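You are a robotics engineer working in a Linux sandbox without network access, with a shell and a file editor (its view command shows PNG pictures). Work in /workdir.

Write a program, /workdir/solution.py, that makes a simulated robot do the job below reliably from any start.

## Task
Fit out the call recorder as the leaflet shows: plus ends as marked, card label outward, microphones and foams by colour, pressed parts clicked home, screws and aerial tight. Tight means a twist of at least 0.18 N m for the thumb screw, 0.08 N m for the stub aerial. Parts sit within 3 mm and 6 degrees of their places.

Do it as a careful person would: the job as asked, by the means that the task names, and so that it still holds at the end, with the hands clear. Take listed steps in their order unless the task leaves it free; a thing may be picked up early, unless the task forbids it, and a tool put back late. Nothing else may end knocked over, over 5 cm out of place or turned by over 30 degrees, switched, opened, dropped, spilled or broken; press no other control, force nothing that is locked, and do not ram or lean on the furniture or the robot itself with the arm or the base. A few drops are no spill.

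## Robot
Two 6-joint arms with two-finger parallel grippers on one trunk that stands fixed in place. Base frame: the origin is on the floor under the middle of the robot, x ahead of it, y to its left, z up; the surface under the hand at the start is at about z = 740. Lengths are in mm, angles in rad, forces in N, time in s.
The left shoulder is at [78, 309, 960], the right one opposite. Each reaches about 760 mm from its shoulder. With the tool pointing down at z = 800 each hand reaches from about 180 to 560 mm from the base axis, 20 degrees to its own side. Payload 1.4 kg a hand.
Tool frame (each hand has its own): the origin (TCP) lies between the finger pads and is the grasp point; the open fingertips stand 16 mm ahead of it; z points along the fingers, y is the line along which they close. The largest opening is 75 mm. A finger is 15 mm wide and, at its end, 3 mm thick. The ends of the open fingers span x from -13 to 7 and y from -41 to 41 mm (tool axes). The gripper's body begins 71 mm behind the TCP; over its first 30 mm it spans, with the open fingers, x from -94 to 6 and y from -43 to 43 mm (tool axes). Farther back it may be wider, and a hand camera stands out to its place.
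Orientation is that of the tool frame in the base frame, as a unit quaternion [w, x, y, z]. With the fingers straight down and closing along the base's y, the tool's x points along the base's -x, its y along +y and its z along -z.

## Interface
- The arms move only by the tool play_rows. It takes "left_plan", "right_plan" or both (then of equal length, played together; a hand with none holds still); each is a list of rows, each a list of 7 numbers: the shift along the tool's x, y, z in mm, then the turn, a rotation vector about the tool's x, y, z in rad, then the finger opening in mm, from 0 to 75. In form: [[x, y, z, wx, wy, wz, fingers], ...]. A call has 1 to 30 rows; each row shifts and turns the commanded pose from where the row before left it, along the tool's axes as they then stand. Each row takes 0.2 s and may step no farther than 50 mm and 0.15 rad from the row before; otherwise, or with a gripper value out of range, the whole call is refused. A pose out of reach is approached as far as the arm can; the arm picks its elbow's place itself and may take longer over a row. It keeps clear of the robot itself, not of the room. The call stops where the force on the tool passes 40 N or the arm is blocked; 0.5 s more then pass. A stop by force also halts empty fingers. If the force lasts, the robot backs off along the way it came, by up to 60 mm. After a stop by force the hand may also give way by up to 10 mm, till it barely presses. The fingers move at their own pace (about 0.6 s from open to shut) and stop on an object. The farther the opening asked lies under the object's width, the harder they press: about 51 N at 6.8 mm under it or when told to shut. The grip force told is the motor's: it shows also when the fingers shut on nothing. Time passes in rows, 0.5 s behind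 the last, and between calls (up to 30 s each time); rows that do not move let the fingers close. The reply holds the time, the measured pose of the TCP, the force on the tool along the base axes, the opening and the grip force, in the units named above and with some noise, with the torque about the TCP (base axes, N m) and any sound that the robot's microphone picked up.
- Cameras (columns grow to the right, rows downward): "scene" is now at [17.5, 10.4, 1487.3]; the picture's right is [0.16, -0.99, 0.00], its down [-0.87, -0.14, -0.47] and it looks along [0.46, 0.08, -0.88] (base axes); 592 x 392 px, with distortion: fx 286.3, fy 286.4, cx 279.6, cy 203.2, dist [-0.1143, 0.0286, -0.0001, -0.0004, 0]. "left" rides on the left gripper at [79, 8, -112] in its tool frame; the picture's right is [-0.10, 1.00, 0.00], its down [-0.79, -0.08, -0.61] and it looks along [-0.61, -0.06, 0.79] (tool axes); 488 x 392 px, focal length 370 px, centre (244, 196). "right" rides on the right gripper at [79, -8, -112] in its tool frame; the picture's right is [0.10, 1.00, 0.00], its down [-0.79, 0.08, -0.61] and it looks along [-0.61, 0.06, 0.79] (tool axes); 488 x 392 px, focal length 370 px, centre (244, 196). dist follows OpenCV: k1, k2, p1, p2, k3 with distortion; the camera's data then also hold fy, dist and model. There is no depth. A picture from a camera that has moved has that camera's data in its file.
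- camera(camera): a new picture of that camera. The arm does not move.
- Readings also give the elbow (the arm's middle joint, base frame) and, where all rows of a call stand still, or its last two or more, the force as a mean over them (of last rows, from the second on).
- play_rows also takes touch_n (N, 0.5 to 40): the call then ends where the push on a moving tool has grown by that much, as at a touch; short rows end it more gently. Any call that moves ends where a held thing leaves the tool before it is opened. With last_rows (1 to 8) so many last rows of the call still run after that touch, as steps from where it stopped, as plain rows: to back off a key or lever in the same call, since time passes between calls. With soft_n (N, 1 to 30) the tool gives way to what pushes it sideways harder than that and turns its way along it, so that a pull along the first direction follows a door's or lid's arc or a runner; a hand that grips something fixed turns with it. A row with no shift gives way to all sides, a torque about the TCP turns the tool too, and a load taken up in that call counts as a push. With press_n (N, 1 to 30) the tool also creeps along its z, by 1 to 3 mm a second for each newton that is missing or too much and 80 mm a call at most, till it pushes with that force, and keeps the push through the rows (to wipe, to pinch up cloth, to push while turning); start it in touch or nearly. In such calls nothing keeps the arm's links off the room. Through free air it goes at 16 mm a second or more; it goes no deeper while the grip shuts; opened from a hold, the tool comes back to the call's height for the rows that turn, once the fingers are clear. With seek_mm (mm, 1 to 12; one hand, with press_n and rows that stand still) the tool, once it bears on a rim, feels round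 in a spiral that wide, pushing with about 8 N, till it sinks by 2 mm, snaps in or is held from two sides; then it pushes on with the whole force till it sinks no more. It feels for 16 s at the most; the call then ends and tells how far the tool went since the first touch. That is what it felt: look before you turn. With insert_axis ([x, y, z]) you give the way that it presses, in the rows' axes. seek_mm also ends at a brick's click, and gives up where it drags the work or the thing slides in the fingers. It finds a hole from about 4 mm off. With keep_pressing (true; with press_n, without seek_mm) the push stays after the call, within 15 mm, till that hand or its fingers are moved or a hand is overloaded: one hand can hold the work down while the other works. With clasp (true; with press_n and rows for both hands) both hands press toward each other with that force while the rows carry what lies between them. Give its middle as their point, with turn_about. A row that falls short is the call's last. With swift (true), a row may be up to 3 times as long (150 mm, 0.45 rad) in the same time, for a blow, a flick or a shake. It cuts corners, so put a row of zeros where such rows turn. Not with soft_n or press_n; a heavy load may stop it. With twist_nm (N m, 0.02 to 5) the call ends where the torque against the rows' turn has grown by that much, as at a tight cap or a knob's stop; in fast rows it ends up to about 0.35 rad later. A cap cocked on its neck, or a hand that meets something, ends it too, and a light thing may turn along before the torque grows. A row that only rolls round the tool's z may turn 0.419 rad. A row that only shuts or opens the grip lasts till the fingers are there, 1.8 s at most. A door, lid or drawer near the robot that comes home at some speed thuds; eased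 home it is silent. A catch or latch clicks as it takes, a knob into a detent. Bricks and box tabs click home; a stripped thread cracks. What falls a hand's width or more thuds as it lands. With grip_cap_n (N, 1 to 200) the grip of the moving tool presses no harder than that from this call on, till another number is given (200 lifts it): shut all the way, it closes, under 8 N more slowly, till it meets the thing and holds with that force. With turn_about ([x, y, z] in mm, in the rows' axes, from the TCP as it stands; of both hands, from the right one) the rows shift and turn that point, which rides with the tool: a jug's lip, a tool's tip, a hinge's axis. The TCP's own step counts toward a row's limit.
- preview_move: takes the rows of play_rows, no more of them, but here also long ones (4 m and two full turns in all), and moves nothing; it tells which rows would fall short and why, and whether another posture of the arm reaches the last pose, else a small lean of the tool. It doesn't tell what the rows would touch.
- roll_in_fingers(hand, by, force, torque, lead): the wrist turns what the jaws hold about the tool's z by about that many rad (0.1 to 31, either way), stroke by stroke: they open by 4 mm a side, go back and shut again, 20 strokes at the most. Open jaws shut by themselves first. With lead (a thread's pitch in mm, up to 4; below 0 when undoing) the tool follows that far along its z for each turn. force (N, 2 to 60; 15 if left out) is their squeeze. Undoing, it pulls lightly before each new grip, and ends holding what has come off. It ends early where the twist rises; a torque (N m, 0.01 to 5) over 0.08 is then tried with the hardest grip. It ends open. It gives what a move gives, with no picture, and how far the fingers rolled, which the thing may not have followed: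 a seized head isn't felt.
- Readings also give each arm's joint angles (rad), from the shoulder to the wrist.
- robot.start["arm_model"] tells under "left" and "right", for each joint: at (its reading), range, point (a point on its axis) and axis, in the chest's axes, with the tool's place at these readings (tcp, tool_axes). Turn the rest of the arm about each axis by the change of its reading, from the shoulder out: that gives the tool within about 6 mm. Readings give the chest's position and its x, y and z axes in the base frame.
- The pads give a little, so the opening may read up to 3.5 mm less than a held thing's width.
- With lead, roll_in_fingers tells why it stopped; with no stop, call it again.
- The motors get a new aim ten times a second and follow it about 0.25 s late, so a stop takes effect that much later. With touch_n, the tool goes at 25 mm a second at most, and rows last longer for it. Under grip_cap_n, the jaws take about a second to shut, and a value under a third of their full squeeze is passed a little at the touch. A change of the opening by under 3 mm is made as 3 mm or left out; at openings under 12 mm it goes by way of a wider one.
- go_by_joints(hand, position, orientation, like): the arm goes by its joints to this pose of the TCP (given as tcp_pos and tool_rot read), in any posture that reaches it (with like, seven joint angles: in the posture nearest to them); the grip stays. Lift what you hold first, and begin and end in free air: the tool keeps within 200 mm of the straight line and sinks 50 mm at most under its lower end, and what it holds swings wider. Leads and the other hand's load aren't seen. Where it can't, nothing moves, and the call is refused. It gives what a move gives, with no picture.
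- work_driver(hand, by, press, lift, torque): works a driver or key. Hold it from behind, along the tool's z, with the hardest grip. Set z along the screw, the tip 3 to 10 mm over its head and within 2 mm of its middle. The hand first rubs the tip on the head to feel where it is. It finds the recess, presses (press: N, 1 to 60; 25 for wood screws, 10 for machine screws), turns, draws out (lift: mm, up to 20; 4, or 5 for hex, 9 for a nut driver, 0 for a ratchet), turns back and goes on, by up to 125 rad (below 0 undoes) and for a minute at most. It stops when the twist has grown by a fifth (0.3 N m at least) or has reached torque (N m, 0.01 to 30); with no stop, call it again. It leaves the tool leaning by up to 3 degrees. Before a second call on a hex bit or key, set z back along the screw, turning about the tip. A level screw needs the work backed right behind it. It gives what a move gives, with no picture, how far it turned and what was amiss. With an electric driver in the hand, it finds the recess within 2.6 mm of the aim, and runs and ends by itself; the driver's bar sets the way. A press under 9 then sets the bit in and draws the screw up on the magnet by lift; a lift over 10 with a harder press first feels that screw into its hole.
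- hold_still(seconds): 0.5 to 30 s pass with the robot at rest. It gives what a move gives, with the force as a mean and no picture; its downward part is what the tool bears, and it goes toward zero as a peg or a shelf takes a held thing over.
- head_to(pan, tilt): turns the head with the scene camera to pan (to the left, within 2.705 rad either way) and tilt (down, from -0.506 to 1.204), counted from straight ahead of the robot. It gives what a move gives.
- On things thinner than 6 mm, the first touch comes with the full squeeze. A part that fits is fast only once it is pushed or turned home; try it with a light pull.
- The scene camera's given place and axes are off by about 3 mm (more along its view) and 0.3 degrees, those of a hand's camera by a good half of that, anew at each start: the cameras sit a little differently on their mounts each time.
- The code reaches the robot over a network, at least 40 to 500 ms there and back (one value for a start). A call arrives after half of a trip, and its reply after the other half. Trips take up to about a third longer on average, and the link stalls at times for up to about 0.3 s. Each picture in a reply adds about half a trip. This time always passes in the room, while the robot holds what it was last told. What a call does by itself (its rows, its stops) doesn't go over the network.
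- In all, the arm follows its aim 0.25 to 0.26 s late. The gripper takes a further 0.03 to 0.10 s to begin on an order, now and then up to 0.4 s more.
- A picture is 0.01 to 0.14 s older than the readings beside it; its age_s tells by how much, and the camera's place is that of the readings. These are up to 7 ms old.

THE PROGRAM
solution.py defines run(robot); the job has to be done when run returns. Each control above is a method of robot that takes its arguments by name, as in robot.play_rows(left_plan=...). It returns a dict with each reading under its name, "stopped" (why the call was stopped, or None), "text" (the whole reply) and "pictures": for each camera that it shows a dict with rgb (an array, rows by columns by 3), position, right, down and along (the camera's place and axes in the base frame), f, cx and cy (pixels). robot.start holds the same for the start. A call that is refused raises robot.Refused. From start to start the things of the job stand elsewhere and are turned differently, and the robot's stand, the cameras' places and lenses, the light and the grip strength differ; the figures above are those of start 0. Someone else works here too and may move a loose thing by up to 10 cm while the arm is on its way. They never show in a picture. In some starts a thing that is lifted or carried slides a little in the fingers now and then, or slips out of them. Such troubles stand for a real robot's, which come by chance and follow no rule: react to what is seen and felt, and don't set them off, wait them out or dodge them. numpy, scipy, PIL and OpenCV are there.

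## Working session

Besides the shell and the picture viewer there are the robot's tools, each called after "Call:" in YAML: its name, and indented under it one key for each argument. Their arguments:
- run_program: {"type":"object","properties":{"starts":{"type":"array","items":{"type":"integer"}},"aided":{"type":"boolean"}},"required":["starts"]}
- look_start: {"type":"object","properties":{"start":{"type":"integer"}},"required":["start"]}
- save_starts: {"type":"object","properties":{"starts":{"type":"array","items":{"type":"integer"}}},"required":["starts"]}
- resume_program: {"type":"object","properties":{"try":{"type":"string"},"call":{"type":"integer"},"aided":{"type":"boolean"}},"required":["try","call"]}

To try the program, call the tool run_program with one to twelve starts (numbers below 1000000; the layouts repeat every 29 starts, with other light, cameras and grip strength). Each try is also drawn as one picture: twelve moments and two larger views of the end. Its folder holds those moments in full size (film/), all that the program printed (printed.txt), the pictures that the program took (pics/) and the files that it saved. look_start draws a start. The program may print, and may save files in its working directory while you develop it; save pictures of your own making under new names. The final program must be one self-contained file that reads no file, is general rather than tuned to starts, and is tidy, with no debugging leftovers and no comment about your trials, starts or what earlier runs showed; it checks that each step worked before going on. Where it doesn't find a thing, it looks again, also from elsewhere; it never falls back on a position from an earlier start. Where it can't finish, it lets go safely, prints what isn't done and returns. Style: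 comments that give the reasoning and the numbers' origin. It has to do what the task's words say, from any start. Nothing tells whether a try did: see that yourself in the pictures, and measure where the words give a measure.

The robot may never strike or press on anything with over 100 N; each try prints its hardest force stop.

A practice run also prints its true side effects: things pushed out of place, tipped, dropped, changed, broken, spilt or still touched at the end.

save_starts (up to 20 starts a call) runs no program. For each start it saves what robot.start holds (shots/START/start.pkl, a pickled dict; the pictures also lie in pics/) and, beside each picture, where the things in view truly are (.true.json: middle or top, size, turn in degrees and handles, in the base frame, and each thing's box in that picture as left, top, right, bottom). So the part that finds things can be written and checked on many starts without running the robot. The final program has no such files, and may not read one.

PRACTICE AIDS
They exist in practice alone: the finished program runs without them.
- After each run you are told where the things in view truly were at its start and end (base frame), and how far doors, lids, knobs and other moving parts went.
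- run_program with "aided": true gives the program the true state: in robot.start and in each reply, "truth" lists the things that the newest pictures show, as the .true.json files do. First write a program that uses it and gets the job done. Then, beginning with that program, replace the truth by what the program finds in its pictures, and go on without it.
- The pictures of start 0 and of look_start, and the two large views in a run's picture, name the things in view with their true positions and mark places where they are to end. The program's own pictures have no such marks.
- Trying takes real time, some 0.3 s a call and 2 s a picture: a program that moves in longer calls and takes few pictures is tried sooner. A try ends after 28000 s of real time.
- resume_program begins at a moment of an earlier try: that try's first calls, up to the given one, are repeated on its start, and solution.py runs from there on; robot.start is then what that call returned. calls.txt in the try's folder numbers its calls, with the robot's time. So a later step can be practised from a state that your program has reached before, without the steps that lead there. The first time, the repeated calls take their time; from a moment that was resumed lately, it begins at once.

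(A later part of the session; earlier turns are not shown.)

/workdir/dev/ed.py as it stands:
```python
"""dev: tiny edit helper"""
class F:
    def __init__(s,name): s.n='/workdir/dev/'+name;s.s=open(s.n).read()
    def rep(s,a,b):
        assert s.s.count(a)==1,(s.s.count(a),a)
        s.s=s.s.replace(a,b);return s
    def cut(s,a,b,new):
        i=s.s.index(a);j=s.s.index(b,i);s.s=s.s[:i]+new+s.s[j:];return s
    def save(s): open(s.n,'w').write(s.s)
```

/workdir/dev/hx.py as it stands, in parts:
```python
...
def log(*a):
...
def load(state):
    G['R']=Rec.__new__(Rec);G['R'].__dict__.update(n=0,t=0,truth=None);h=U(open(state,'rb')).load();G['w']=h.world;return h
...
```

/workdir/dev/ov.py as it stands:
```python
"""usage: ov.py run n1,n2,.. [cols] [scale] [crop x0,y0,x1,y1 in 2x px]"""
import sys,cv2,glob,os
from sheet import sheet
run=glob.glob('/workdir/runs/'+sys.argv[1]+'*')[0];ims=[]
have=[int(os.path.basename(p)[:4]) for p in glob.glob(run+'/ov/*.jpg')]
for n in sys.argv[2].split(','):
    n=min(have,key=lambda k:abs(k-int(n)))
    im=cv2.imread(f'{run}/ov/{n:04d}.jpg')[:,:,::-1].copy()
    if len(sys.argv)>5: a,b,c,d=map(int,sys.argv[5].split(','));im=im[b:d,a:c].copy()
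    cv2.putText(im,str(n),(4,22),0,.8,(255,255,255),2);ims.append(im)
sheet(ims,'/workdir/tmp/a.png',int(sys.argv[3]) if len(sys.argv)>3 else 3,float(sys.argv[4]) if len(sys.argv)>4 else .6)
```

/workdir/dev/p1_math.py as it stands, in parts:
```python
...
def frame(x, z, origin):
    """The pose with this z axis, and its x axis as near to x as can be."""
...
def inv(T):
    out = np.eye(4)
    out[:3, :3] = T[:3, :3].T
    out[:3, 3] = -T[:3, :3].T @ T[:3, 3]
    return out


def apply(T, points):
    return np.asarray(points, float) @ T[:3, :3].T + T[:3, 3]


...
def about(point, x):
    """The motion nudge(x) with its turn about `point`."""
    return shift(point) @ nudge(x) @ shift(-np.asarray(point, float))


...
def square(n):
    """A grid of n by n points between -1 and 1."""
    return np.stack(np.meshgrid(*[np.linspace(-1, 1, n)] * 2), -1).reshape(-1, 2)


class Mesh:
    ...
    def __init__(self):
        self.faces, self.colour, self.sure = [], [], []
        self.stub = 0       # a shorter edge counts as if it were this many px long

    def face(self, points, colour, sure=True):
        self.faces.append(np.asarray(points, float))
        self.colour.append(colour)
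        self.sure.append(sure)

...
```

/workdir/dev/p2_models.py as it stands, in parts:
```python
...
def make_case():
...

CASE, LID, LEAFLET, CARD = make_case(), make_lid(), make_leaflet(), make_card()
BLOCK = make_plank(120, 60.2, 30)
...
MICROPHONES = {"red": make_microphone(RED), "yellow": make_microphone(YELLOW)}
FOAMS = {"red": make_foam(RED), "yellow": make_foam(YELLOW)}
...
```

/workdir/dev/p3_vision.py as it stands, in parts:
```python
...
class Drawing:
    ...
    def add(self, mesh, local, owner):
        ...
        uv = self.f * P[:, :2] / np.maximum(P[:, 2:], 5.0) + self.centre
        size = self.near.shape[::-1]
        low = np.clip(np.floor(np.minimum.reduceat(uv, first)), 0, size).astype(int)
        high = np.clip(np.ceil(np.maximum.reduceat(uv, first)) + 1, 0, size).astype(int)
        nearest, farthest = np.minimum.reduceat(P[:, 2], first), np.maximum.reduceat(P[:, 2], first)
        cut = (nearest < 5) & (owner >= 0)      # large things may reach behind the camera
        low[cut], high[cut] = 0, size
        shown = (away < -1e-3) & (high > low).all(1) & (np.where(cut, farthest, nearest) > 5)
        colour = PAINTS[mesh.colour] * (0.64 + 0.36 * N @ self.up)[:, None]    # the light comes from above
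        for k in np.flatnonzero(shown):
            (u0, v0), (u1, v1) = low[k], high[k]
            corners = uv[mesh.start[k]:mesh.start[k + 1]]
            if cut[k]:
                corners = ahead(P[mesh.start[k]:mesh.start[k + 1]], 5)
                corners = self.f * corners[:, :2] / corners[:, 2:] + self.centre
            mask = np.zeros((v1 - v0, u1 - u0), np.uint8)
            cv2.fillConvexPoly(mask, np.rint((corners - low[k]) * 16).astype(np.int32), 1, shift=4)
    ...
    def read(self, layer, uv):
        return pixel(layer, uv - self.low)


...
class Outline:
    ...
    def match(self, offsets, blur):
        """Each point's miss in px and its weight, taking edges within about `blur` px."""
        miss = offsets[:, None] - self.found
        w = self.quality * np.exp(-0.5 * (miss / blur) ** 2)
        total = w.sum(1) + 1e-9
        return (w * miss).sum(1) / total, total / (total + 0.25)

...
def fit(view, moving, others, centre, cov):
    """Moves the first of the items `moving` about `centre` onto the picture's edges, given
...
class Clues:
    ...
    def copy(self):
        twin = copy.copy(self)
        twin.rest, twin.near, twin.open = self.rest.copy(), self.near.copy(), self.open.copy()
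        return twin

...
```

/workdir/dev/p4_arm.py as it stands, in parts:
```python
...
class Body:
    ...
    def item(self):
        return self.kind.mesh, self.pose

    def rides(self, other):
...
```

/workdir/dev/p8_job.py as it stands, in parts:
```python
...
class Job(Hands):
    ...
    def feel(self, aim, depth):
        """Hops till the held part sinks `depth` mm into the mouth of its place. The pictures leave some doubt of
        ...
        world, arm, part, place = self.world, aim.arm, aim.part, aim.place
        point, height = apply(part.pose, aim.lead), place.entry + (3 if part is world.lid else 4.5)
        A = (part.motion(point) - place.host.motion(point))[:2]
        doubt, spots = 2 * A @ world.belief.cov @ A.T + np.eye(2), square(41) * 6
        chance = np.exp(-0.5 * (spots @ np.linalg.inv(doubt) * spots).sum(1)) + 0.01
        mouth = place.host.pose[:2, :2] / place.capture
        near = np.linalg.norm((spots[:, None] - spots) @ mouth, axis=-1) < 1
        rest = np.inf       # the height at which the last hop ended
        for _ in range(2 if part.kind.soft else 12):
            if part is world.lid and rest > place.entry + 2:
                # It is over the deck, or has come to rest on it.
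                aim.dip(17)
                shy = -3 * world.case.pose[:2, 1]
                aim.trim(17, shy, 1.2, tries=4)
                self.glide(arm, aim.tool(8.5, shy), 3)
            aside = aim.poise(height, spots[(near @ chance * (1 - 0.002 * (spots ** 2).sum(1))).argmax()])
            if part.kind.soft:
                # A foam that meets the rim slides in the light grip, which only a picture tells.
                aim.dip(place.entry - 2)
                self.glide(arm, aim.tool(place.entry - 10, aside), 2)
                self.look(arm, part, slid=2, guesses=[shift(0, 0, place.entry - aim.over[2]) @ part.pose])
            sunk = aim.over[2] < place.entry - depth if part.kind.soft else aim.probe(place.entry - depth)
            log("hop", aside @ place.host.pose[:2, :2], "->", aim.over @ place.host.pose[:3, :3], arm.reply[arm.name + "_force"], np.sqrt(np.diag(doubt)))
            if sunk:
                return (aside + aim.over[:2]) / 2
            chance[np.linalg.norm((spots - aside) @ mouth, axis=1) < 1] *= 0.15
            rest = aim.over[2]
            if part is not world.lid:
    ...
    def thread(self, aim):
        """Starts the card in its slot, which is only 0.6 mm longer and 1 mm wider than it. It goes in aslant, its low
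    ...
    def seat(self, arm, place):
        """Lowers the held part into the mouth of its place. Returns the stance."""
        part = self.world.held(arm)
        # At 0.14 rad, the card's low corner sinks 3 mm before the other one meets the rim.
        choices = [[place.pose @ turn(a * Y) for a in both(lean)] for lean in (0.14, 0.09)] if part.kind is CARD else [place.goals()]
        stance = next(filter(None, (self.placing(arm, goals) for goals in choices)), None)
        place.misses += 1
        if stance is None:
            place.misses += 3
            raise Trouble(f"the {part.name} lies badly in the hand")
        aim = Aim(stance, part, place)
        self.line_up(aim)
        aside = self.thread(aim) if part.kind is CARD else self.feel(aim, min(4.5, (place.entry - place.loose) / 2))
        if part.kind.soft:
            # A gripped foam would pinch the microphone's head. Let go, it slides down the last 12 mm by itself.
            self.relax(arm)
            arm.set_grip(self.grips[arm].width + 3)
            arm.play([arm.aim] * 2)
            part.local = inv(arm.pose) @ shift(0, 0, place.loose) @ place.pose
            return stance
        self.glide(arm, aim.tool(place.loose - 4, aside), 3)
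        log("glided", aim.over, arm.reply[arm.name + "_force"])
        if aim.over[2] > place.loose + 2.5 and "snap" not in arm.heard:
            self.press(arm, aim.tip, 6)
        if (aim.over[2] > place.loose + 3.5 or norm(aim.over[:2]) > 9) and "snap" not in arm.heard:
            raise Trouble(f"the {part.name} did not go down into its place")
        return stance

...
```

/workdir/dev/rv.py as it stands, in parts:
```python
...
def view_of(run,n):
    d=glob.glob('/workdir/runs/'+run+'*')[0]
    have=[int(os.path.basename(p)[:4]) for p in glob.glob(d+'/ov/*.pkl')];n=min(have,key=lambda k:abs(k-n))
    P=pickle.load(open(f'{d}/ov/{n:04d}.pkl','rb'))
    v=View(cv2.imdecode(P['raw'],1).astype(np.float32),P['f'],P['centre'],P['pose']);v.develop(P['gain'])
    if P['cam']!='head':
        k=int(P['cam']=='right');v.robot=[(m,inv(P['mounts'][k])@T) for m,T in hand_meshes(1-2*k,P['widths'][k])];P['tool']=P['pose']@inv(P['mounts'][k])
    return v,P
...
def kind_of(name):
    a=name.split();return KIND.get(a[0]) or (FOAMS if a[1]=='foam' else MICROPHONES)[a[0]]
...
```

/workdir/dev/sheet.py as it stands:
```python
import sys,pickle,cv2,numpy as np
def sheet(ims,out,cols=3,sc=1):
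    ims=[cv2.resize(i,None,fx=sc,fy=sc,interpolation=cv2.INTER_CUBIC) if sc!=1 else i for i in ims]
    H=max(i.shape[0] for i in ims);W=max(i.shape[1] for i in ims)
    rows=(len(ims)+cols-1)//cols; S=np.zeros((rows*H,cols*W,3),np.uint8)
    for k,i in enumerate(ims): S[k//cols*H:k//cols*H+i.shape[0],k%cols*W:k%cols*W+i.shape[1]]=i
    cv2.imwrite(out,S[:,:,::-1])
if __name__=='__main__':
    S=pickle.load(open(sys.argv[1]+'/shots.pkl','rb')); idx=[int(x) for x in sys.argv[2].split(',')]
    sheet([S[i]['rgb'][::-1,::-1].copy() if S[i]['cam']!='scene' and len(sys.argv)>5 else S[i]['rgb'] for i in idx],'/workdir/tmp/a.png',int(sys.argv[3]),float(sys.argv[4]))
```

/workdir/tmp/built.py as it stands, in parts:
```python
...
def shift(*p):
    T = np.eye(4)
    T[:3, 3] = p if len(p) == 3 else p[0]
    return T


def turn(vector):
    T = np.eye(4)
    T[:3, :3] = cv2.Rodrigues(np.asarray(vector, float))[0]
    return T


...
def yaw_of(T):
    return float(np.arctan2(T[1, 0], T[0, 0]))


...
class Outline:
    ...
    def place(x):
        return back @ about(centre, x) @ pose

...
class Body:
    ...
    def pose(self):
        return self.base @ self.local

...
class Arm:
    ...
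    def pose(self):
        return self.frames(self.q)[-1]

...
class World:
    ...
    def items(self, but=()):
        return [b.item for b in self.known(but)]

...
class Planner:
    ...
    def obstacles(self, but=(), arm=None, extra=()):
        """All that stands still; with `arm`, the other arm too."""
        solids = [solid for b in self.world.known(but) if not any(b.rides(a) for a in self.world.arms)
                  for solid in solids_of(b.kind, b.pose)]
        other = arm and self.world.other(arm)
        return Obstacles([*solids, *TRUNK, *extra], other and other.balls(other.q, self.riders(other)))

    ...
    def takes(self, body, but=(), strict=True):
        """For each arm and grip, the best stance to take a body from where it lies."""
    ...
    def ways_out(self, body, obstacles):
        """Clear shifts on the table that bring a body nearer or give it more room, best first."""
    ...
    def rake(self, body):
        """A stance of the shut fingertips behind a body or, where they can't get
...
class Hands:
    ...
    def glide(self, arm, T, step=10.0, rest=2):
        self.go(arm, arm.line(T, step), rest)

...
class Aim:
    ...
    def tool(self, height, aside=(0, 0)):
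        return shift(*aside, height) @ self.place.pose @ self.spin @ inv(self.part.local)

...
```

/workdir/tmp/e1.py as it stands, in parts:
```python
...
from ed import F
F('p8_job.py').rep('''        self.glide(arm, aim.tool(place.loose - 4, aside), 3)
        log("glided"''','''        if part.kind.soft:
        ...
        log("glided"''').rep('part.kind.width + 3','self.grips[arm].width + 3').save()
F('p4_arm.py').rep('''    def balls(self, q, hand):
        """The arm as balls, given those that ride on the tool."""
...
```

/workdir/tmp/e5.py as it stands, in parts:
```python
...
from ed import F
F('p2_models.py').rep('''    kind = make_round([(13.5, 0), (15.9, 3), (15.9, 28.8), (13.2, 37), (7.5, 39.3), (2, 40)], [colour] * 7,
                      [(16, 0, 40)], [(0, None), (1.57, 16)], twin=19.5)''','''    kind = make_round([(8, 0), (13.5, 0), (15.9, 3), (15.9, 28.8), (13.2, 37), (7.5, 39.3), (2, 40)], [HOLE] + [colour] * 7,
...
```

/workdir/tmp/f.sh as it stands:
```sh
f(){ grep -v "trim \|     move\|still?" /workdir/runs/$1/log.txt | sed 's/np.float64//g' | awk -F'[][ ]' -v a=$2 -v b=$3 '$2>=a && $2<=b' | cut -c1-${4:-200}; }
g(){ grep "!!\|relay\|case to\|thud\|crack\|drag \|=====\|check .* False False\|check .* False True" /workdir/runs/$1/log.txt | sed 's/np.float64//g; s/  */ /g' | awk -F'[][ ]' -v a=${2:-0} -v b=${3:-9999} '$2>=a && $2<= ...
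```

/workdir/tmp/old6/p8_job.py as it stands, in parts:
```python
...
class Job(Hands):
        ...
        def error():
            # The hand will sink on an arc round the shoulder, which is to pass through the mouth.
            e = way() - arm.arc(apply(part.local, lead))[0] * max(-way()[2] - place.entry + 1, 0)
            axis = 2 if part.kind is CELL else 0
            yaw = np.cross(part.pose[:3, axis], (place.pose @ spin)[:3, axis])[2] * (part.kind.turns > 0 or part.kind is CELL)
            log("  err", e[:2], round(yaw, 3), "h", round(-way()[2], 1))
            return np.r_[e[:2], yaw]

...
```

View /workdir/tmp/a.png

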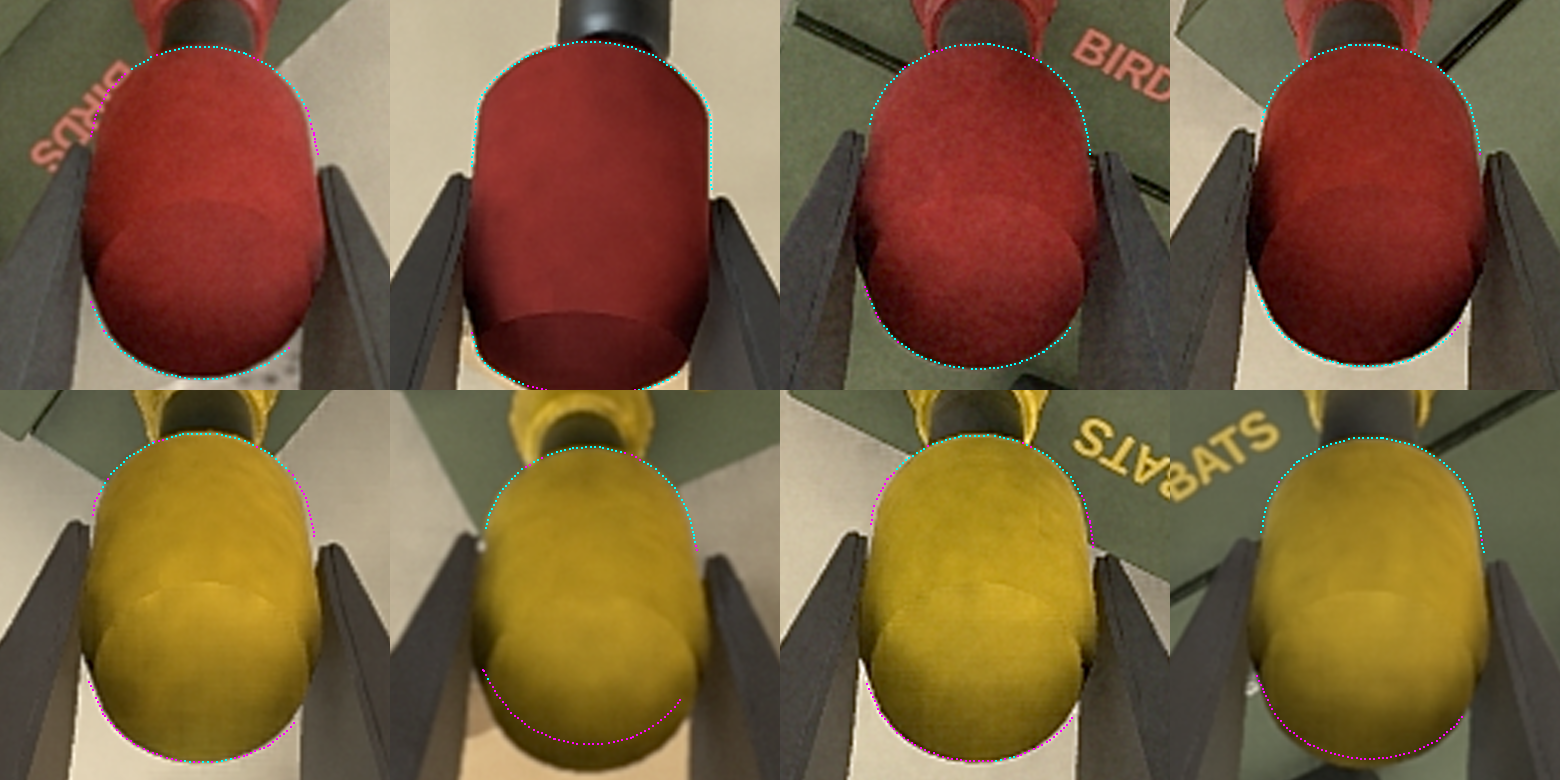

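```bash
cd /workdir && cat > tmp/e2.py <<'E'
import sys; sys.path.insert(0,'/workdir/dev')
from ed import F
F('p1_math.py').rep('''        self.stub = 0       # a shorter edge counts as if it were this many px long
''','''        self.stub = 0       # a shorter edge counts as if it were this many px long
        self.light = 1.0    # the share of the light that reaches each face
''').save()
F('p3_vision.py').rep("(0.64 + 0.36 * N @ self.up)[:, None]    # the light","(mesh.light * (0.64 + 0.36 * N @ self.up))[:, None]    # the light").save()
E
python tmp/e2.py; cat > tmp/t12.py <<'E'
import sys,re,copy; sys.path.insert(0,'/workdir/dev')
from rv import *
cases=[]
for s in (87,92,94,96,97,103,104,107,110,112,115):
    run=f'034_start{s}';L=open(f'/workdir/runs/{run}/log.txt').read().split('\n');col=None
    for l in L:
        m=re.match(r'\[(\d+) \d+\] (.*)',l)
        if not m: continue
        n,t=int(m[1]),m[2]
        if t.startswith('====='): col=t.split()[1] if ' foam' in t else None
        if col and (t.startswith('hop') or (t.startswith('in hand') and 'case' in t)):
            v,P=view_of(run,n);T=P['things'][col+' foam'];M=P['things'][col+' microphone']
            tf=[x for x in P['truth'] if x['name'].startswith(col+' foam')];tm=[x for x in P['truth'] if x['name'].startswith(col+' mic')]
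            true=np.array(tf[0]['centre'])-tm[0]['centre']+apply(M,MICROPHONES[col].middle)
            cases.append((s,n,col,v,P,T,true,tf[0]['tilt']))
def variant(kind,sy,sx,dim,z0):
    m=copy.copy(kind.mesh);m.points=m.points*(sx,sy,1)
    z=np.add.reduceat(m.points[:,2],m.start[:-1])/np.diff(m.start);m.light=np.interp(z,[z0,36],[1,dim]);return m
def test(sy,sx,dim,z0,verbose=False):
    R={'red':[],'yellow':[]}
    for s,n,col,v,P,T,true,tilt in cases:
        k=FOAMS[col];m=variant(k,sy,sx,dim,z0);tool=P['tool']
        T=frame(np.cross(tool[:3,1],T[:3,2]),T[:3,2],T[:3,3]);c=apply(T,k.middle)
        others=[(kind_of(a).mesh,b) for a,b in P['things'].items() if a!=col+' foam']
        Lm=np.eye(6);Lm[:3,:3]=Lm[3:,3:]=tool[:3,:3]
        r=fit(v,[(m,T)],others,c,Lm@np.diag(np.square([3,.6,3,.03,.12,.01]))@Lm.T)
        T2=about(c,r[0])@T;e=tool[:3,:3].T@(apply(T2,k.middle)-true)
        R[col].append(np.r_[r[1],e,np.degrees(np.arccos(min(T2[2,2],1)))-tilt])
        if verbose: print(s,n,col,R[col][-1])
    print(sy,sx,dim,z0,*[f'{c} {np.mean(R[c],0)} sd {np.std(R[c],0)[1:]}' for c in R],flush=True)
if __name__=='__main__':
  for a in eval(sys.argv[1]): test(*a)
E
python tmp/t12.py "[(1,1,1,20),(1,1,.6,20),(1,1,.45,20),(1,1,.35,20),(.97,1,.45,20),(.95,1,.45,20)]" & python tmp/t12.py "[(.97,1.02,.45,20),(.97,.98,.45,20),(.97,1,.45,10),(.97,1,.45,28),(.97,1,.45,-30)]"; wait
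```

```text
0.97 1.02 0.45 20 red [ 0.78 -0.45 -0.12  0.7   0.88] sd [0.93 0.51 1.43 2.41] yellow [ 0.76 -1.24 -0.14  1.57 -0.19] sd [1.26 0.76 1.48 2.83]
1 1 1 20 red [ 0.57 -0.93 -0.04  1.48  1.29] sd [1.18 0.48 1.6  4.14] yellow [ 0.45 -1.84  0.    3.28  0.91] sd [2.12 0.8  3.18 5.05]
0.97 0.98 0.45 20 red [ 0.75 -0.13 -0.14  0.22  1.14] sd [1.01 0.5  1.45 3.04] yellow [ 0.72 -1.11 -0.14  1.33  0.86] sd [1.46 0.76 1.81 2.9 ]
1 1 0.6 20 red [ 0.68 -0.9  -0.05  1.39  1.44] sd [1.3  0.49 1.75 4.57] yellow [ 0.64 -1.99 -0.04  2.76  1.65] sd [2.04 0.77 2.68 4.09]
0.97 1 0.45 10 red [ 0.76 -0.37 -0.13  0.56  0.81] sd [0.98 0.5  1.46 2.76] yellow [ 0.74 -1.2  -0.14  1.48  0.14] sd [1.3  0.76 1.55 2.59]
1 1 0.45 20 red [ 0.71 -0.9  -0.05  1.39  1.47] sd [1.32 0.49 1.77 4.6 ] yellow [ 0.66 -1.94 -0.05  2.67  1.72] sd [2.02 0.76 2.66 4.14]
0.97 1 0.45 28 red [ 0.77 -0.35 -0.13  0.54  0.81] sd [0.97 0.5  1.44 2.76] yellow [ 0.75 -1.2  -0.14  1.49  0.16] sd [1.32 0.76 1.57 2.61]
1 1 0.35 20 red [ 0.72 -0.91 -0.05  1.39  1.47] sd [1.32 0.49 1.77 4.59] yellow [ 0.7  -1.87 -0.06  2.56  1.66] sd [2.02 0.76 2.66 4.26]
0.97 1 0.45 -30 red [ 0.72 -0.35 -0.13  0.53  0.76] sd [0.99 0.5  1.45 2.77] yellow [ 0.61 -0.92 -0.12  1.14 -0.33] sd [1.42 0.8  1.53 2.93]
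0.97 1 0.45 20 red [ 0.77 -0.35 -0.13  0.54  0.81] sd [0.97 0.5  1.44 2.76] yellow [ 0.75 -1.2  -0.14  1.48  0.16] sd [1.31 0.76 1.57 2.61]
0.95 1 0.45 20 red [ 0.77  0.48 -0.21 -0.66  0.77] sd [0.99 0.51 1.53 2.19] yellow [ 0.76 -0.36 -0.24  0.28 -0.51] sd [1.19 0.76 1.39 2.67]
```

```bash
cd /workdir && sed -i 's/k=FOAMS\[col\];m=variant(k,sy,sx,dim,z0);tool=P\[.tool.\]/k=FOAMS[col];m=variant(k,sy if sy>0 else 1+sy*(31.8-min(P["widths"]))\/31.8,sx,dim,z0);tool=P["tool"]/' tmp/t12.py && (python tmp/t12.py "[(.96,1,.35,20),(.96,1.02,.35,20),(.96,1.04,.35,20),(.96,1,.25,20),(.955,1.02,.3,25)]" & python tmp/t12.py "[(-.6,1.02,.35,20),(-.8,1.02,.35,20),(-1,1.02,.35,20),(-.8,1.04,.35,20),(-.8,1.02,.35,20,True)]"; wait)
```

```text
-0.6 1.02 0.35 20 red [ 0.79 -0.48 -0.12  0.76  0.76] sd [0.75 0.49 1.14 2.45] yellow [ 0.8  -1.24 -0.15  1.55 -0.39] sd [1.18 0.75 1.27 2.72]
0.96 1 0.35 20 red [ 0.79  0.01 -0.16  0.01  0.81] sd [0.97 0.5  1.48 2.52] yellow [ 0.8  -0.74 -0.19  0.82 -0.26] sd [1.23 0.76 1.44 2.82]
-0.8 1.02 0.35 20 red [ 0.79  0.   -0.17  0.06  0.97] sd [0.71 0.49 1.07 2.33] yellow [ 0.8  -0.84 -0.2   0.96 -0.5 ] sd [1.07 0.76 1.12 2.62]
0.96 1.02 0.35 20 red [ 0.78  0.   -0.16  0.04  0.98] sd [0.98 0.51 1.51 2.19] yellow [ 0.8  -0.76 -0.2   0.87 -0.22] sd [1.26 0.76 1.51 2.76]
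-1 1.02 0.35 20 red [ 0.77  0.58 -0.22 -0.76  1.54] sd [0.81 0.49 1.15 2.13] yellow [ 0.79 -0.34 -0.25  0.2   0.3 ] sd [1.18 0.76 1.21 2.92]
0.96 1.04 0.35 20 red [ 0.76  0.04 -0.17  0.02  1.58] sd [1.08 0.52 1.63 2.43] yellow [ 0.79 -0.79 -0.2   0.91  0.56] sd [1.48 0.77 1.71 3.26]
-0.8 1.04 0.35 20 red [ 0.77  0.12 -0.17 -0.09  2.05] sd [0.86 0.5  1.24 2.27] yellow [ 0.79 -0.81 -0.2   0.9   0.8 ] sd [1.35 0.76 1.4  3.19]
0.96 1 0.25 20 red [ 0.78  0.01 -0.16  0.01  0.8 ] sd [0.97 0.5  1.48 2.52] yellow [ 0.79 -0.74 -0.19  0.81 -0.27] sd [1.24 0.75 1.44 2.84]
87 1218 red [ 0.83 -0.5   0.57  1.46 -0.76]
87 1227 red [ 0.81 -0.09  0.43  0.65 -3.21]
87 1233 red [ 0.76  0.79  0.28 -0.42  2.33]
87 1283 yellow [ 0.86 -1.46  0.3   0.79 -0.3 ]
87 1293 yellow [ 0.86 -0.8  -0.53  0.58 -1.9 ]
87 1301 yellow [ 0.87 -1.5  -0.24  1.16  0.47]
92 1094 red [ 0.76 -0.35 -0.33  1.17 -0.13]
92 1102 red [ 0.69  0.14 -0.58  0.41  1.44]
92 1158 yellow [  0.82   1.11   0.53  -1.41 -11.42]
92 1166 yellow [ 0.86 -0.85  0.64  2.09 -0.57]
94 1086 red [ 0.86  0.64 -0.23 -0.99  6.76]
94 1091 red [ 0.85  0.75 -1.05 -0.92  6.15]
94 1147 yellow [ 0.83 -0.17  0.17  0.41  0.19]
94 1154 yellow [ 0.8  -1.67 -0.22  1.79 -1.41]
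96 1140 red [ 0.8  -0.91  0.05  0.04  0.07]
96 1148 red [ 0.71 -0.47  0.01 -0.1   0.81]
96 1203 yellow [ 0.84 -1.24  0.22  0.67 -0.61]
96 1208 yellow [ 0.78 -0.93  0.23  1.39 -0.21]
97 1037 red [ 0.8   1.11 -0.39 -0.51  0.88]
97 1042 red [ 0.73 -0.26 -0.73 -0.02  0.08]
97 1102 yellow [ 0.79 -0.69 -2.18 -1.2   1.51]
97 1109 yellow [ 0.75 -1.85 -1.54  0.06  0.8 ]
103 946 red [ 0.83  1.12  0.36 -2.24  5.3 ]
103 956 red [ 0.84 -1.14  0.5   1.56 -1.93]
103 1020 yellow [ 0.68 -1.69 -1.3   2.1  -1.36]
103 1025 yellow [ 0.73 -2.87 -1.23  1.91 -2.28]
104 1211 red [ 0.86  0.08 -0.04  0.04 -0.56]
104 1220 red [ 0.78 -1.82  0.52  2.99  0.88]
104 1265 yellow [0.87 0.12 1.2  1.37 1.27]
104 1271 yellow [ 0.83 -1.24  0.11  2.26  0.4 ]
107 1046 red [ 0.78  0.28 -0.45 -0.96  0.16]
107 1051 red [ 0.74  0.22 -0.83  0.17  0.34]
107 1100 yellow [ 0.81 -0.33  0.19  0.76 -0.77]
107 1105 yellow [ 0.77  0.47 -0.02  0.19  1.72]
110 1121 red [ 0.77  0.41 -0.87 -0.28  1.12]
110 1126 red [ 0.68 -0.23 -0.23 -0.09 -0.64]
110 1197 yellow [ 0.78 -1.59  0.21  1.97  2.3 ]
110 1201 yellow [ 0.8  -2.76 -0.13  3.84 -2.4 ]
110 1282 yellow [ 0.71 -0.6   0.4   0.68 -1.09]
110 1287 yellow [ 0.69 -0.2  -1.36 -0.05  2.22]
112 1162 red [ 0.85  0.9  -0.24 -1.48  2.69]
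112 1167 red [ 0.81 -0.05 -0.3   0.57 -0.73]
112 1216 yellow [ 0.87 -0.73 -0.19  0.26 -0.54]
112 1223 yellow [ 0.83 -1.88 -0.18  1.81 -1.62]
115 1152 red [ 0.78 -0.23 -0.73  0.48  0.21]
115 1157 red [ 0.74 -0.32  0.47 -0.11  1.14]
115 1210 yellow [ 0.76  1.22 -0.24 -0.07  1.27]
115 1215 yellow [0.76 1.07 0.15 0.7  1.82]
-0.8 1.02 0.35 20 red [ 0.79  0.   -0.17  0.06  0.97] sd [0.71 0.49 1.07 2.33] yellow [ 0.8  -0.84 -0.2   0.96 -0.5 ] sd [1.07 0.76 1.12 2.62]
0.955 1.02 0.3 25 red [ 0.77  0.24 -0.19 -0.28  0.95] sd [1.   0.52 1.54 2.2 ] yellow [ 0.79 -0.58 -0.22  0.59 -0.13] sd [1.28 0.77 1.53 2.84]
```

```bash
cd /workdir && cat > tmp/e3.py <<'E'
import sys; sys.path.insert(0,'/workdir/dev')
from ed import F
F('p2_models.py').rep('''CASE, LID, LEAFLET, CARD = make_case()''','''def dented(foam, opening):
    """A foam's mesh as it looks between the pads: narrower by most of the dent, and with its top in the hand's shade."""
    mesh = copy.copy(foam)
    mesh.points = foam.points * (1, np.interp(opening, (28, 31.8), (0.9, 1)), 1)
    mesh.light = np.interp([face[:, 2].mean() for face in foam.faces], (20, 36), (1, 0.35))
    return mesh


CASE, LID, LEAFLET, CARD = make_case()''').save()
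F('p4_arm.py').rep('''        return self.kind.mesh, self.pose
''','''        pinched = self.kind.soft and isinstance(self.parent, Arm)
        return dented(self.kind.mesh, self.parent.width) if pinched else self.kind.mesh, self.pose
''').save()
F('p8_job.py').rep('''        aside = self.thread(aim) if part.kind is CARD else self.feel(aim, min(4.5, (place.entry - place.loose) / 2))
        if part.kind.soft:
            # A gripped foam would pinch the microphone's head. Let go, it slides down the last 12 mm by itself.
''','''        if part.kind.soft:
            # A foam cocks on the head's rim up to 5 mm down. Beyond that it is let go, lest it pinch the head, and slides on by itself.
            self.feel(aim, 8)
''').rep('''        self.glide(arm, aim.tool(place.loose - 4, aside), 3)
''','''        aside = self.thread(aim) if part.kind is CARD else self.feel(aim, min(4.5, (place.entry - place.loose) / 2))
        self.glide(arm, aim.tool(place.loose - 4, aside), 3)
''').rep("range(2 if part.kind.soft else 12)","range(3 if part.kind.soft else 12)").save()
E
python tmp/e3.py; head -12 dev/p1_math.py; . tmp/f.sh; f 034_start89 1380 1403 200; python dev/ov.py 034_start89 1392,1395 2 0.8; ls runs/034_start89/state | tail -8;  f 034_start115 955 1010 200 | grep -v "look\|bear\|hop"
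```

```text
import copy
import itertools

import cv2
import numpy as np
from scipy.spatial.transform import Rotation

# ---------------------------------------------------------------- geometry
# Poses are 4 x 4 matrices, lengths are in mm and angles in rad.
X, Y, Z = np.eye(3)


[1383 2309] shut 20.5 14.7
[1384 2312]  stroke 5 0.18 18.5 [ 2.33  0.42  2.11 -0.01  0.01 -0.05] [-1.5, -1.0, 2.9] 20.5 
[1392 2320] look right [('case', (0.55), (0.8)), ('aerial', (0.68), (1.0))] ov/1392.jpg
[1392 2320] check aerial True True 0 True [0.24 0.86 0.01] [349.0, -182.0, 815.0] yaw -74.0 tilt 0 [348.0, -122.0, 764.0] yaw -179.0 tilt 0
[1392 2320] advance red microphone
[1392 2320] !! Trying again: the red microphone is out of reach
[1395 2333] advance red microphone
[1395 2333] !! Trying again: the red microphone is out of reach
[1397 2341] advance red microphone
[1397 2341] !! Trying again: the red microphone is out of reach
[1399 2350] advance red microphone
[1399 2350] !! Trying again: the red microphone is out of reach
[1401 2359] advance red microphone
[1401 2359] !! Trying again: the red microphone is out of reach
[1403 2367] advance red microphone
[1403 2367] !! Trying again: the red microphone is out of reach
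1311.pkl
1333.pkl
1392.pkl
1395.pkl
1397.pkl
1399.pkl
1401.pkl
1403.pkl
[958 1855]  dragging [-0.29  0.28 12.83] [-0.8, 0.5, 2.0]
[959 1856]  dragging [-2.11  0.14 12.57] [-2.5, -1.3, 2.8]
[960 1858]  dragging [20.73 12.14  4.21] [-4.1, -2.1, 1.2]
[965 1865] dragged True [-0.38  3.72  0.31] [587.0, -97.0, 750.0] yaw 2.0 tilt 94
[965 1865] advance red microphone
[968 1869] inspect right [588.73 -99.13 750.65] doubt: ['leaflet'] ov/0968.jpg
[968 1869] !! Trying again: the red microphone is out of reach
[970 1880] advance red microphone
[970 1880] relay red microphone right 17.8 [ 320.   -167.48  752.25] [-0.   -1.   -0.07]
[989 1918] at grip 35 [-0.65  1.12 -1.1  -0.01 -0.02 -0.03]
[990 1919] shut 14.3 54.6
[991 1922] lifted [ 1.3  -7.73  8.11  0.03 -0.01 -0.  ]
[993 1923] in hand [-0.32  0.07 -1.41  0.    0.03 -0.  ] red microphone:[ 1.8 -2.2  1.6]
[998 1936] down [-0.84 -6.72  0.47  0.03  0.   -0.  ] [0.2, -3.3, 7.0]
[1004 1943] advance red microphone
[1004 1943] ===== red microphone red microphone right 5.3 [ 0.01  0.63 -0.77] [316.0, -199.0, 750.0] yaw -3.0 tilt 94
```

View /workdir/tmp/a.png

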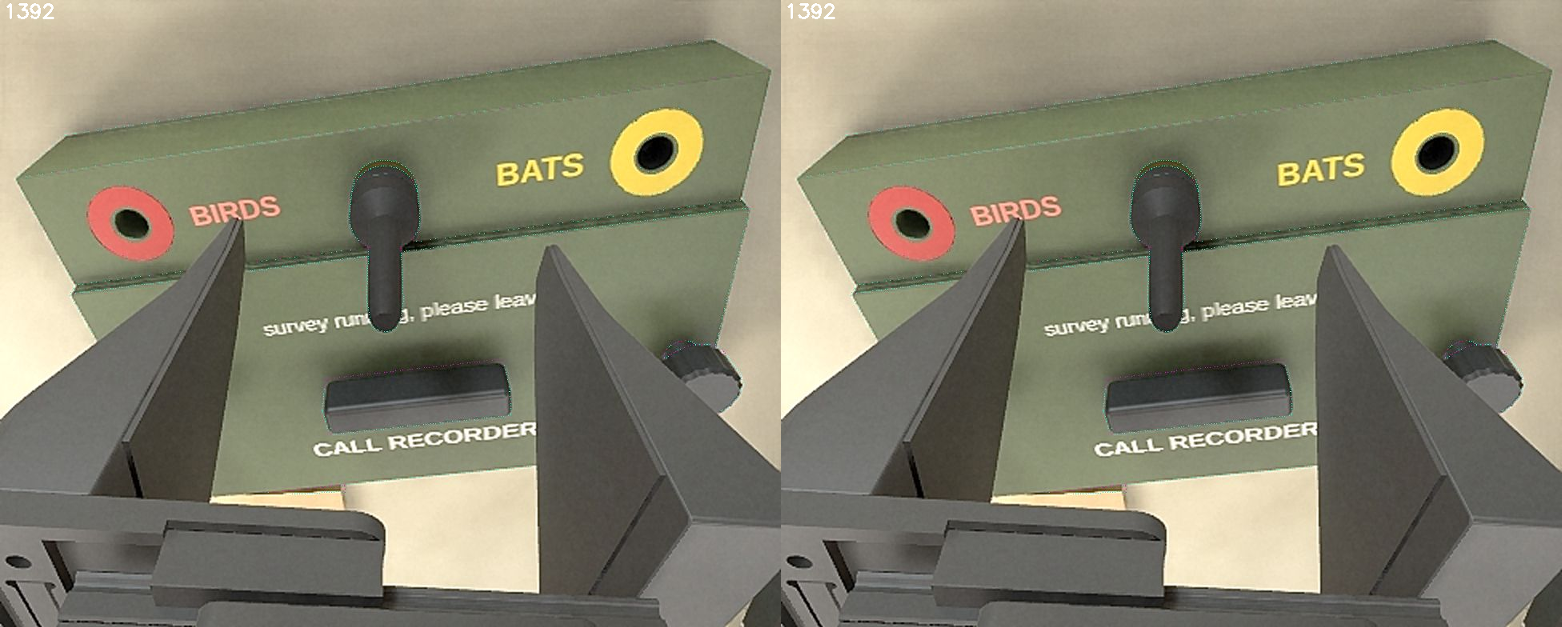

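```bash
cd /workdir && cat > tmp/t13.py <<'E'
import sys; sys.path.insert(0,'/workdir/dev')
from hx import *
h=load(sys.argv[1]);w=h.world;pl=h.planner
part=w.microphones['red'];ym=w.microphones['yellow'];rf=w.foams['red'];yf=w.foams['yellow']
for b in (part,ym,rf,yf,w.block): print(b.name,b.centre,b.pose[:3,2],yaw_of(b.pose))
arm=w.arms[1];print(arm.error[:12]*np.r_[[57.3]*6,1,1,1,57.3,57.3,57.3])
for but in ([],[ym],[rf],[yf],[ym,rf],[ym,yf],[rf,yf],[ym,rf,yf],[ym,rf,yf,w.block]):
    t=time.time()
    a=pl.takes(part,but);b=pl.takes(part,but,strict=False)
    for x in but: x.known=False
    r=pl.rake(part);wo=pl.ways_out(part,pl.obstacles([part]))
    for x in but: x.known=True
    print([x.name for x in but],len(a),len(b),[(round(s.cost,1),s.tool[:3,2].round(2)) for s in sorted(b.values(),key=lambda s:s.cost)[:1]],'rake',r and (round(r[0].cost,1),r[1].round()),len(wo),round(time.time()-t,1))
E
python tmp/t13.py runs/034_start89/state/1392.pkl; python dev/ov.py 034_start89 1,20 2 0.7; grep "inspect\|survey" runs/034_start89/log.txt | head -20 | cut -c1-200
```

```text
red microphone [ 629.53 -395.17  749.99] [-0.21 -0.98 -0.07] 1.3925147552723631
yellow microphone [ 570.63 -425.67  790.59] [-0.01  0.    1.  ] 0.025224272912194135
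red foam [ 533.46 -346.75  789.77] [-0.01 -0.    1.  ] -0.029004438680401482
yellow foam [ 511.79 -402.79  789.65] [ 0.01 -0.    1.  ] -0.12328738836141931
block [ 531.91 -442.55  754.82] [-0. -0.  1.] 1.2011553509322888
[-0.54  0.62 -0.2   0.86  0.62  4.86  3.84  3.06  0.32 -0.04 -0.63 -0.03]
[] 0 0 [] rake None 5 3.6
['yellow microphone'] 0 0 [] rake None 5 3.6
['red foam'] 0 0 [] rake None 5 3.7
['yellow foam'] 0 0 [] rake None 5 3.7
['yellow microphone', 'red foam'] 0 0 [] rake None 5 3.6
['yellow microphone', 'yellow foam'] 0 0 [] rake None 5 3.6
['red foam', 'yellow foam'] 0 0 [] rake None 5 3.6
['yellow microphone', 'red foam', 'yellow foam'] 0 0 [] rake None 5 3.6
['yellow microphone', 'red foam', 'yellow foam', 'block'] 10 45 [(np.float64(4.4), array([ 0.17, -0.57, -0.81]))] rake (np.float64(-2.2), array([20.,  0.,  0.])) 5 4.0
[6 10] survey ov/0006.jpg
[10 25] inspect right [ 508.77 -159.08  764.  ] doubt: ['lid', 'block', 'leaflet', 'red foam', 'yellow foam', 'red microphone', 'yellow microphone', 'cell 1', 'cell 3', 'aerial', 'screw 1', 'screw 2',
[17 43] inspect left [669.74 258.03 760.5 ] doubt: ['block', 'leaflet', 'red foam', 'yellow foam', 'red microphone', 'yellow microphone', 'cell 1', 'cell 3', 'aerial', 'screw 1', 'screw 2', 'card'] ov
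[21 55] inspect right [ 529.24 -440.03  755.  ] doubt: ['leaflet', 'red microphone', 'cell 1', 'cell 3', 'screw 1', 'screw 2', 'card'] ov/0021.jpg
[24 60] inspect right [ 607.65 -400.67  750.  ] doubt: ['leaflet', 'red microphone', 'cell 1', 'screw 1', 'screw 2', 'card'] ov/0024.jpg
[28 72] inspect right [ 607.68 -400.54  750.  ] doubt: ['leaflet', 'red microphone', 'cell 1', 'screw 1', 'screw 2', 'card'] ov/0028.jpg
[31 78] inspect right [ 607.83 -400.42  750.  ] doubt: ['leaflet', 'red microphone', 'cell 1', 'screw 1', 'screw 2', 'card'] ov/0031.jpg
[35 90] inspect left [313.15 117.34 753.  ] doubt: ['leaflet', 'red microphone', 'screw 1', 'screw 2'] ov/0035.jpg
[39 100] inspect right [ 352.71 -593.42  752.6 ] doubt: ['leaflet', 'red microphone', 'screw 2'] ov/0039.jpg
[42 105] inspect right [ 278.93 -431.65  762.9 ] doubt: ['leaflet', 'red microphone'] ov/0042.jpg
[45 110] survey ov/0045.jpg
[49 120] inspect right [ 534.15 -318.51  750.  ] doubt: ['leaflet', 'red microphone'] ov/0049.jpg
[53 131] inspect right [ 534.18 -318.52  750.  ] doubt: ['leaflet', 'red microphone'] ov/0053.jpg
[56 137] survey ov/0056.jpg
[59 143] inspect right [ 534.21 -318.4   750.  ] doubt: ['leaflet', 'red microphone'] ov/0059.jpg
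[62 148] inspect right [ 534.3  -318.41  750.  ] doubt: ['leaflet', 'red microphone'] ov/0062.jpg
[65 155] inspect right [ 550. -300.  755.] doubt: ['leaflet', 'red microphone'] ov/0065.jpg
[70 161] inspect right [ 550. -350.  755.] doubt: ['leaflet'] ov/0070.jpg
```

```bash
cd /workdir && ls runs/034_start115/state | awk -F. '$1>900 && $1<1010' | tr '\n' ' '; cat > tmp/t14.py <<'E'
import sys; sys.path.insert(0,'/workdir/dev')
from hx import *
for st in sys.argv[1:]:
  h=load(st);w=h.world;pl=h.planner
  part=w.microphones['red'];ym=w.microphones['yellow'];rf=w.foams['red'];yf=w.foams['yellow'];B=w.block
  loc=apply(inv(B.pose),part.centre);print(st,'mic on block',loc,B.pose[:3,:3].T@part.pose[:3,2],[apply(inv(B.pose),b.centre) for b in (ym,rf,yf)])
  n=-np.sign(loc[1])*B.pose[:3,1]
  for gone in ([],[ym]):
    for x in gone: x.known=False
    old={b:b.local for b in (B,ym,rf,yf)}
    for d in (0,10,20,30,40):
        for b in old: b.local=shift(n*d)@old[b]
        a=pl.takes(part);b=pl.takes(part,strict=False)
        print('  ',[x.name for x in gone],d,len(a),len(b),[(round(s.cost,1),s.tool[:3,2].round(2),s.grip.width) for s in sorted(a.values(),key=lambda s:s.cost)[:1]])
    for b in old: b.local=old[b]
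    pl.ways_out=lambda *a:[n*30,apply(turn(.4*Z),n*30),apply(turn(-.4*Z),n*30)]
    r=pl.rake(B);print('   rake',r and (round(r[0].cost,1),r[1].round(),r[0].tool[:3,2],r[0].tool[:3,0],apply(inv(B.pose)@r[0].tool,FINGERTIP)))
E
python tmp/t14.py runs/034_start89/state/1392.pkl runs/034_start115/state/0968.pkl runs/034_start115/state/$(ls runs/034_start115/state | awk -F. '$1>900' | head -2 | tail -1); grep -n "def make_plank" -A12 dev/p2_models.py; grep -n "SECTIONS" -B1 -A3 dev/p2_models.py | head -30; grep -n "weight" dev/p2_models.py
```

```text
0948.pkl 0965.pkl 0970.pkl 1004.pkl runs/034_start89/state/1392.pkl mic on block [ 79.45 -73.91  10.08] [-0.98 -0.16 -0.07] [array([ 29.76, -30.02,  50.73]), array([89.91, 33.14, 49.91]), array([29.83, 33.1 , 49.83])]
   [] 0 0 0 []
   [] 10 0 1 []
   [] 20 0 17 []
   [] 30 4 27 [(np.float64(4.5), array([ 0.27,  0.01, -0.96]), 20.2)]
   [] 40 4 29 [(np.float64(4.5), array([ 0.27,  0.01, -0.96]), 20.2)]
   rake (np.float64(-1.4), array([-39.,  15.,  -0.]), array([ 0.37, -0.12, -0.92]), array([ 0.3 ,  0.95, -0.  ]), array([  0.  , -69.91,  20.1 ]))
   ['yellow microphone'] 0 0 0 []
   ['yellow microphone'] 10 0 6 []
   ['yellow microphone'] 20 2 22 [(np.float64(4.5), array([ 0.27,  0.01, -0.96]), 20.2)]
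   ['yellow microphone'] 30 4 27 [(np.float64(4.5), array([ 0.27,  0.01, -0.96]), 20.2)]
   ['yellow microphone'] 40 4 29 [(np.float64(4.5), array([ 0.27,  0.01, -0.96]), 20.2)]
   rake (np.float64(-1.4), array([-39.,  15.,  -0.]), array([ 0.37, -0.12, -0.92]), array([ 0.3 ,  0.95, -0.  ]), array([  0.  , -69.91,  20.1 ]))
100:def make_plank(length, width, height, fittings=()):
101-    m, boxes = Mesh(), [((-length, length), (-width, width), (0, height)), *fittings]
102-    for box in boxes:
103-        m.box(*box, WOOD, sure=box is boxes[0])
104-    return Kind(m.done(creases=True), [slab(*box) for box in boxes], turns=2)
105-
106-
107-def make_leaflet():
108-    """An A3 sheet on a stand, leaning back by 33 degrees. It is known by its three darkest pictures."""
109-    lean, m, dark = turn(0.57 * Y), Mesh(), Mesh()
110-    m.face(apply(lean, [(0, 210, 2), (0, -210, 2), (0, -210, 301), (0, 210, 301)]), PAPER)
111-    for corners in ([(-77, 14), (-173, 14), (-173, 81), (-77, 81)], [(69, 42), (3, 14), (-19, 53), (45, 76)],
112-                    [(190, 136), (128, 112), (111, 135), (172, 159)]):
178-# A finger's sections: z, x of its far edge, y of its inner and outer faces. Its near face is at x = 6.2.
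179:SECTIONS = np.array([(-61, -76, 3.1, 24.5), (-53.1, -66.5, 3.1, 25.25), (-10.6, -29.6, 0.97, 7.55),
180-                     (2.7, -16.8, 0, 5.17), (16.2, -4.65, 0.03, 2.8)])
181-
182-
--
184-    m = Mesh()
185:    m.loft([[(x, s * a, z), (6.2, s * a, z), (6.2, s * b, z), (x, s * b, z)][::s] for z, x, a, b in SECTIONS], [BLACK] * 6)
186-    return m.done()
187-
188-
37:    def __init__(self, mesh, solids, rests=((0, None),), turns=1, weight=0.0):
38:        self.mesh, self.solids, self.weight = mesh, solids, weight      # the weight in N, where it matters
87:    return Kind(m.done(creases=True), solids, weight=8.5)
97:    return Kind(m.done(creases=True), [slab((-115, 115), (-60, 60), (0, 23)), slab((-35, 35), (-7, 7), (23, 41))], weight=2.2)Traceback (most recent call last):
  File "/workdir/tmp/t14.py", line 4, in <module>
    h=load(st);w=h.world;pl=h.planner
  File "/workdir/dev/hx.py", line 54, in load
    G['R']=Rec.__new__(Rec);G['R'].__dict__.update(n=0,t=0,truth=None);h=U(open(state,'rb')).load();G['w']=h.world;return h
                                                                           ~~~~^^^^^^^^^^^^
FileNotFoundError: [Errno 2] No such file or directory: 'runs/034_start115/state/0968.pkl'
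```

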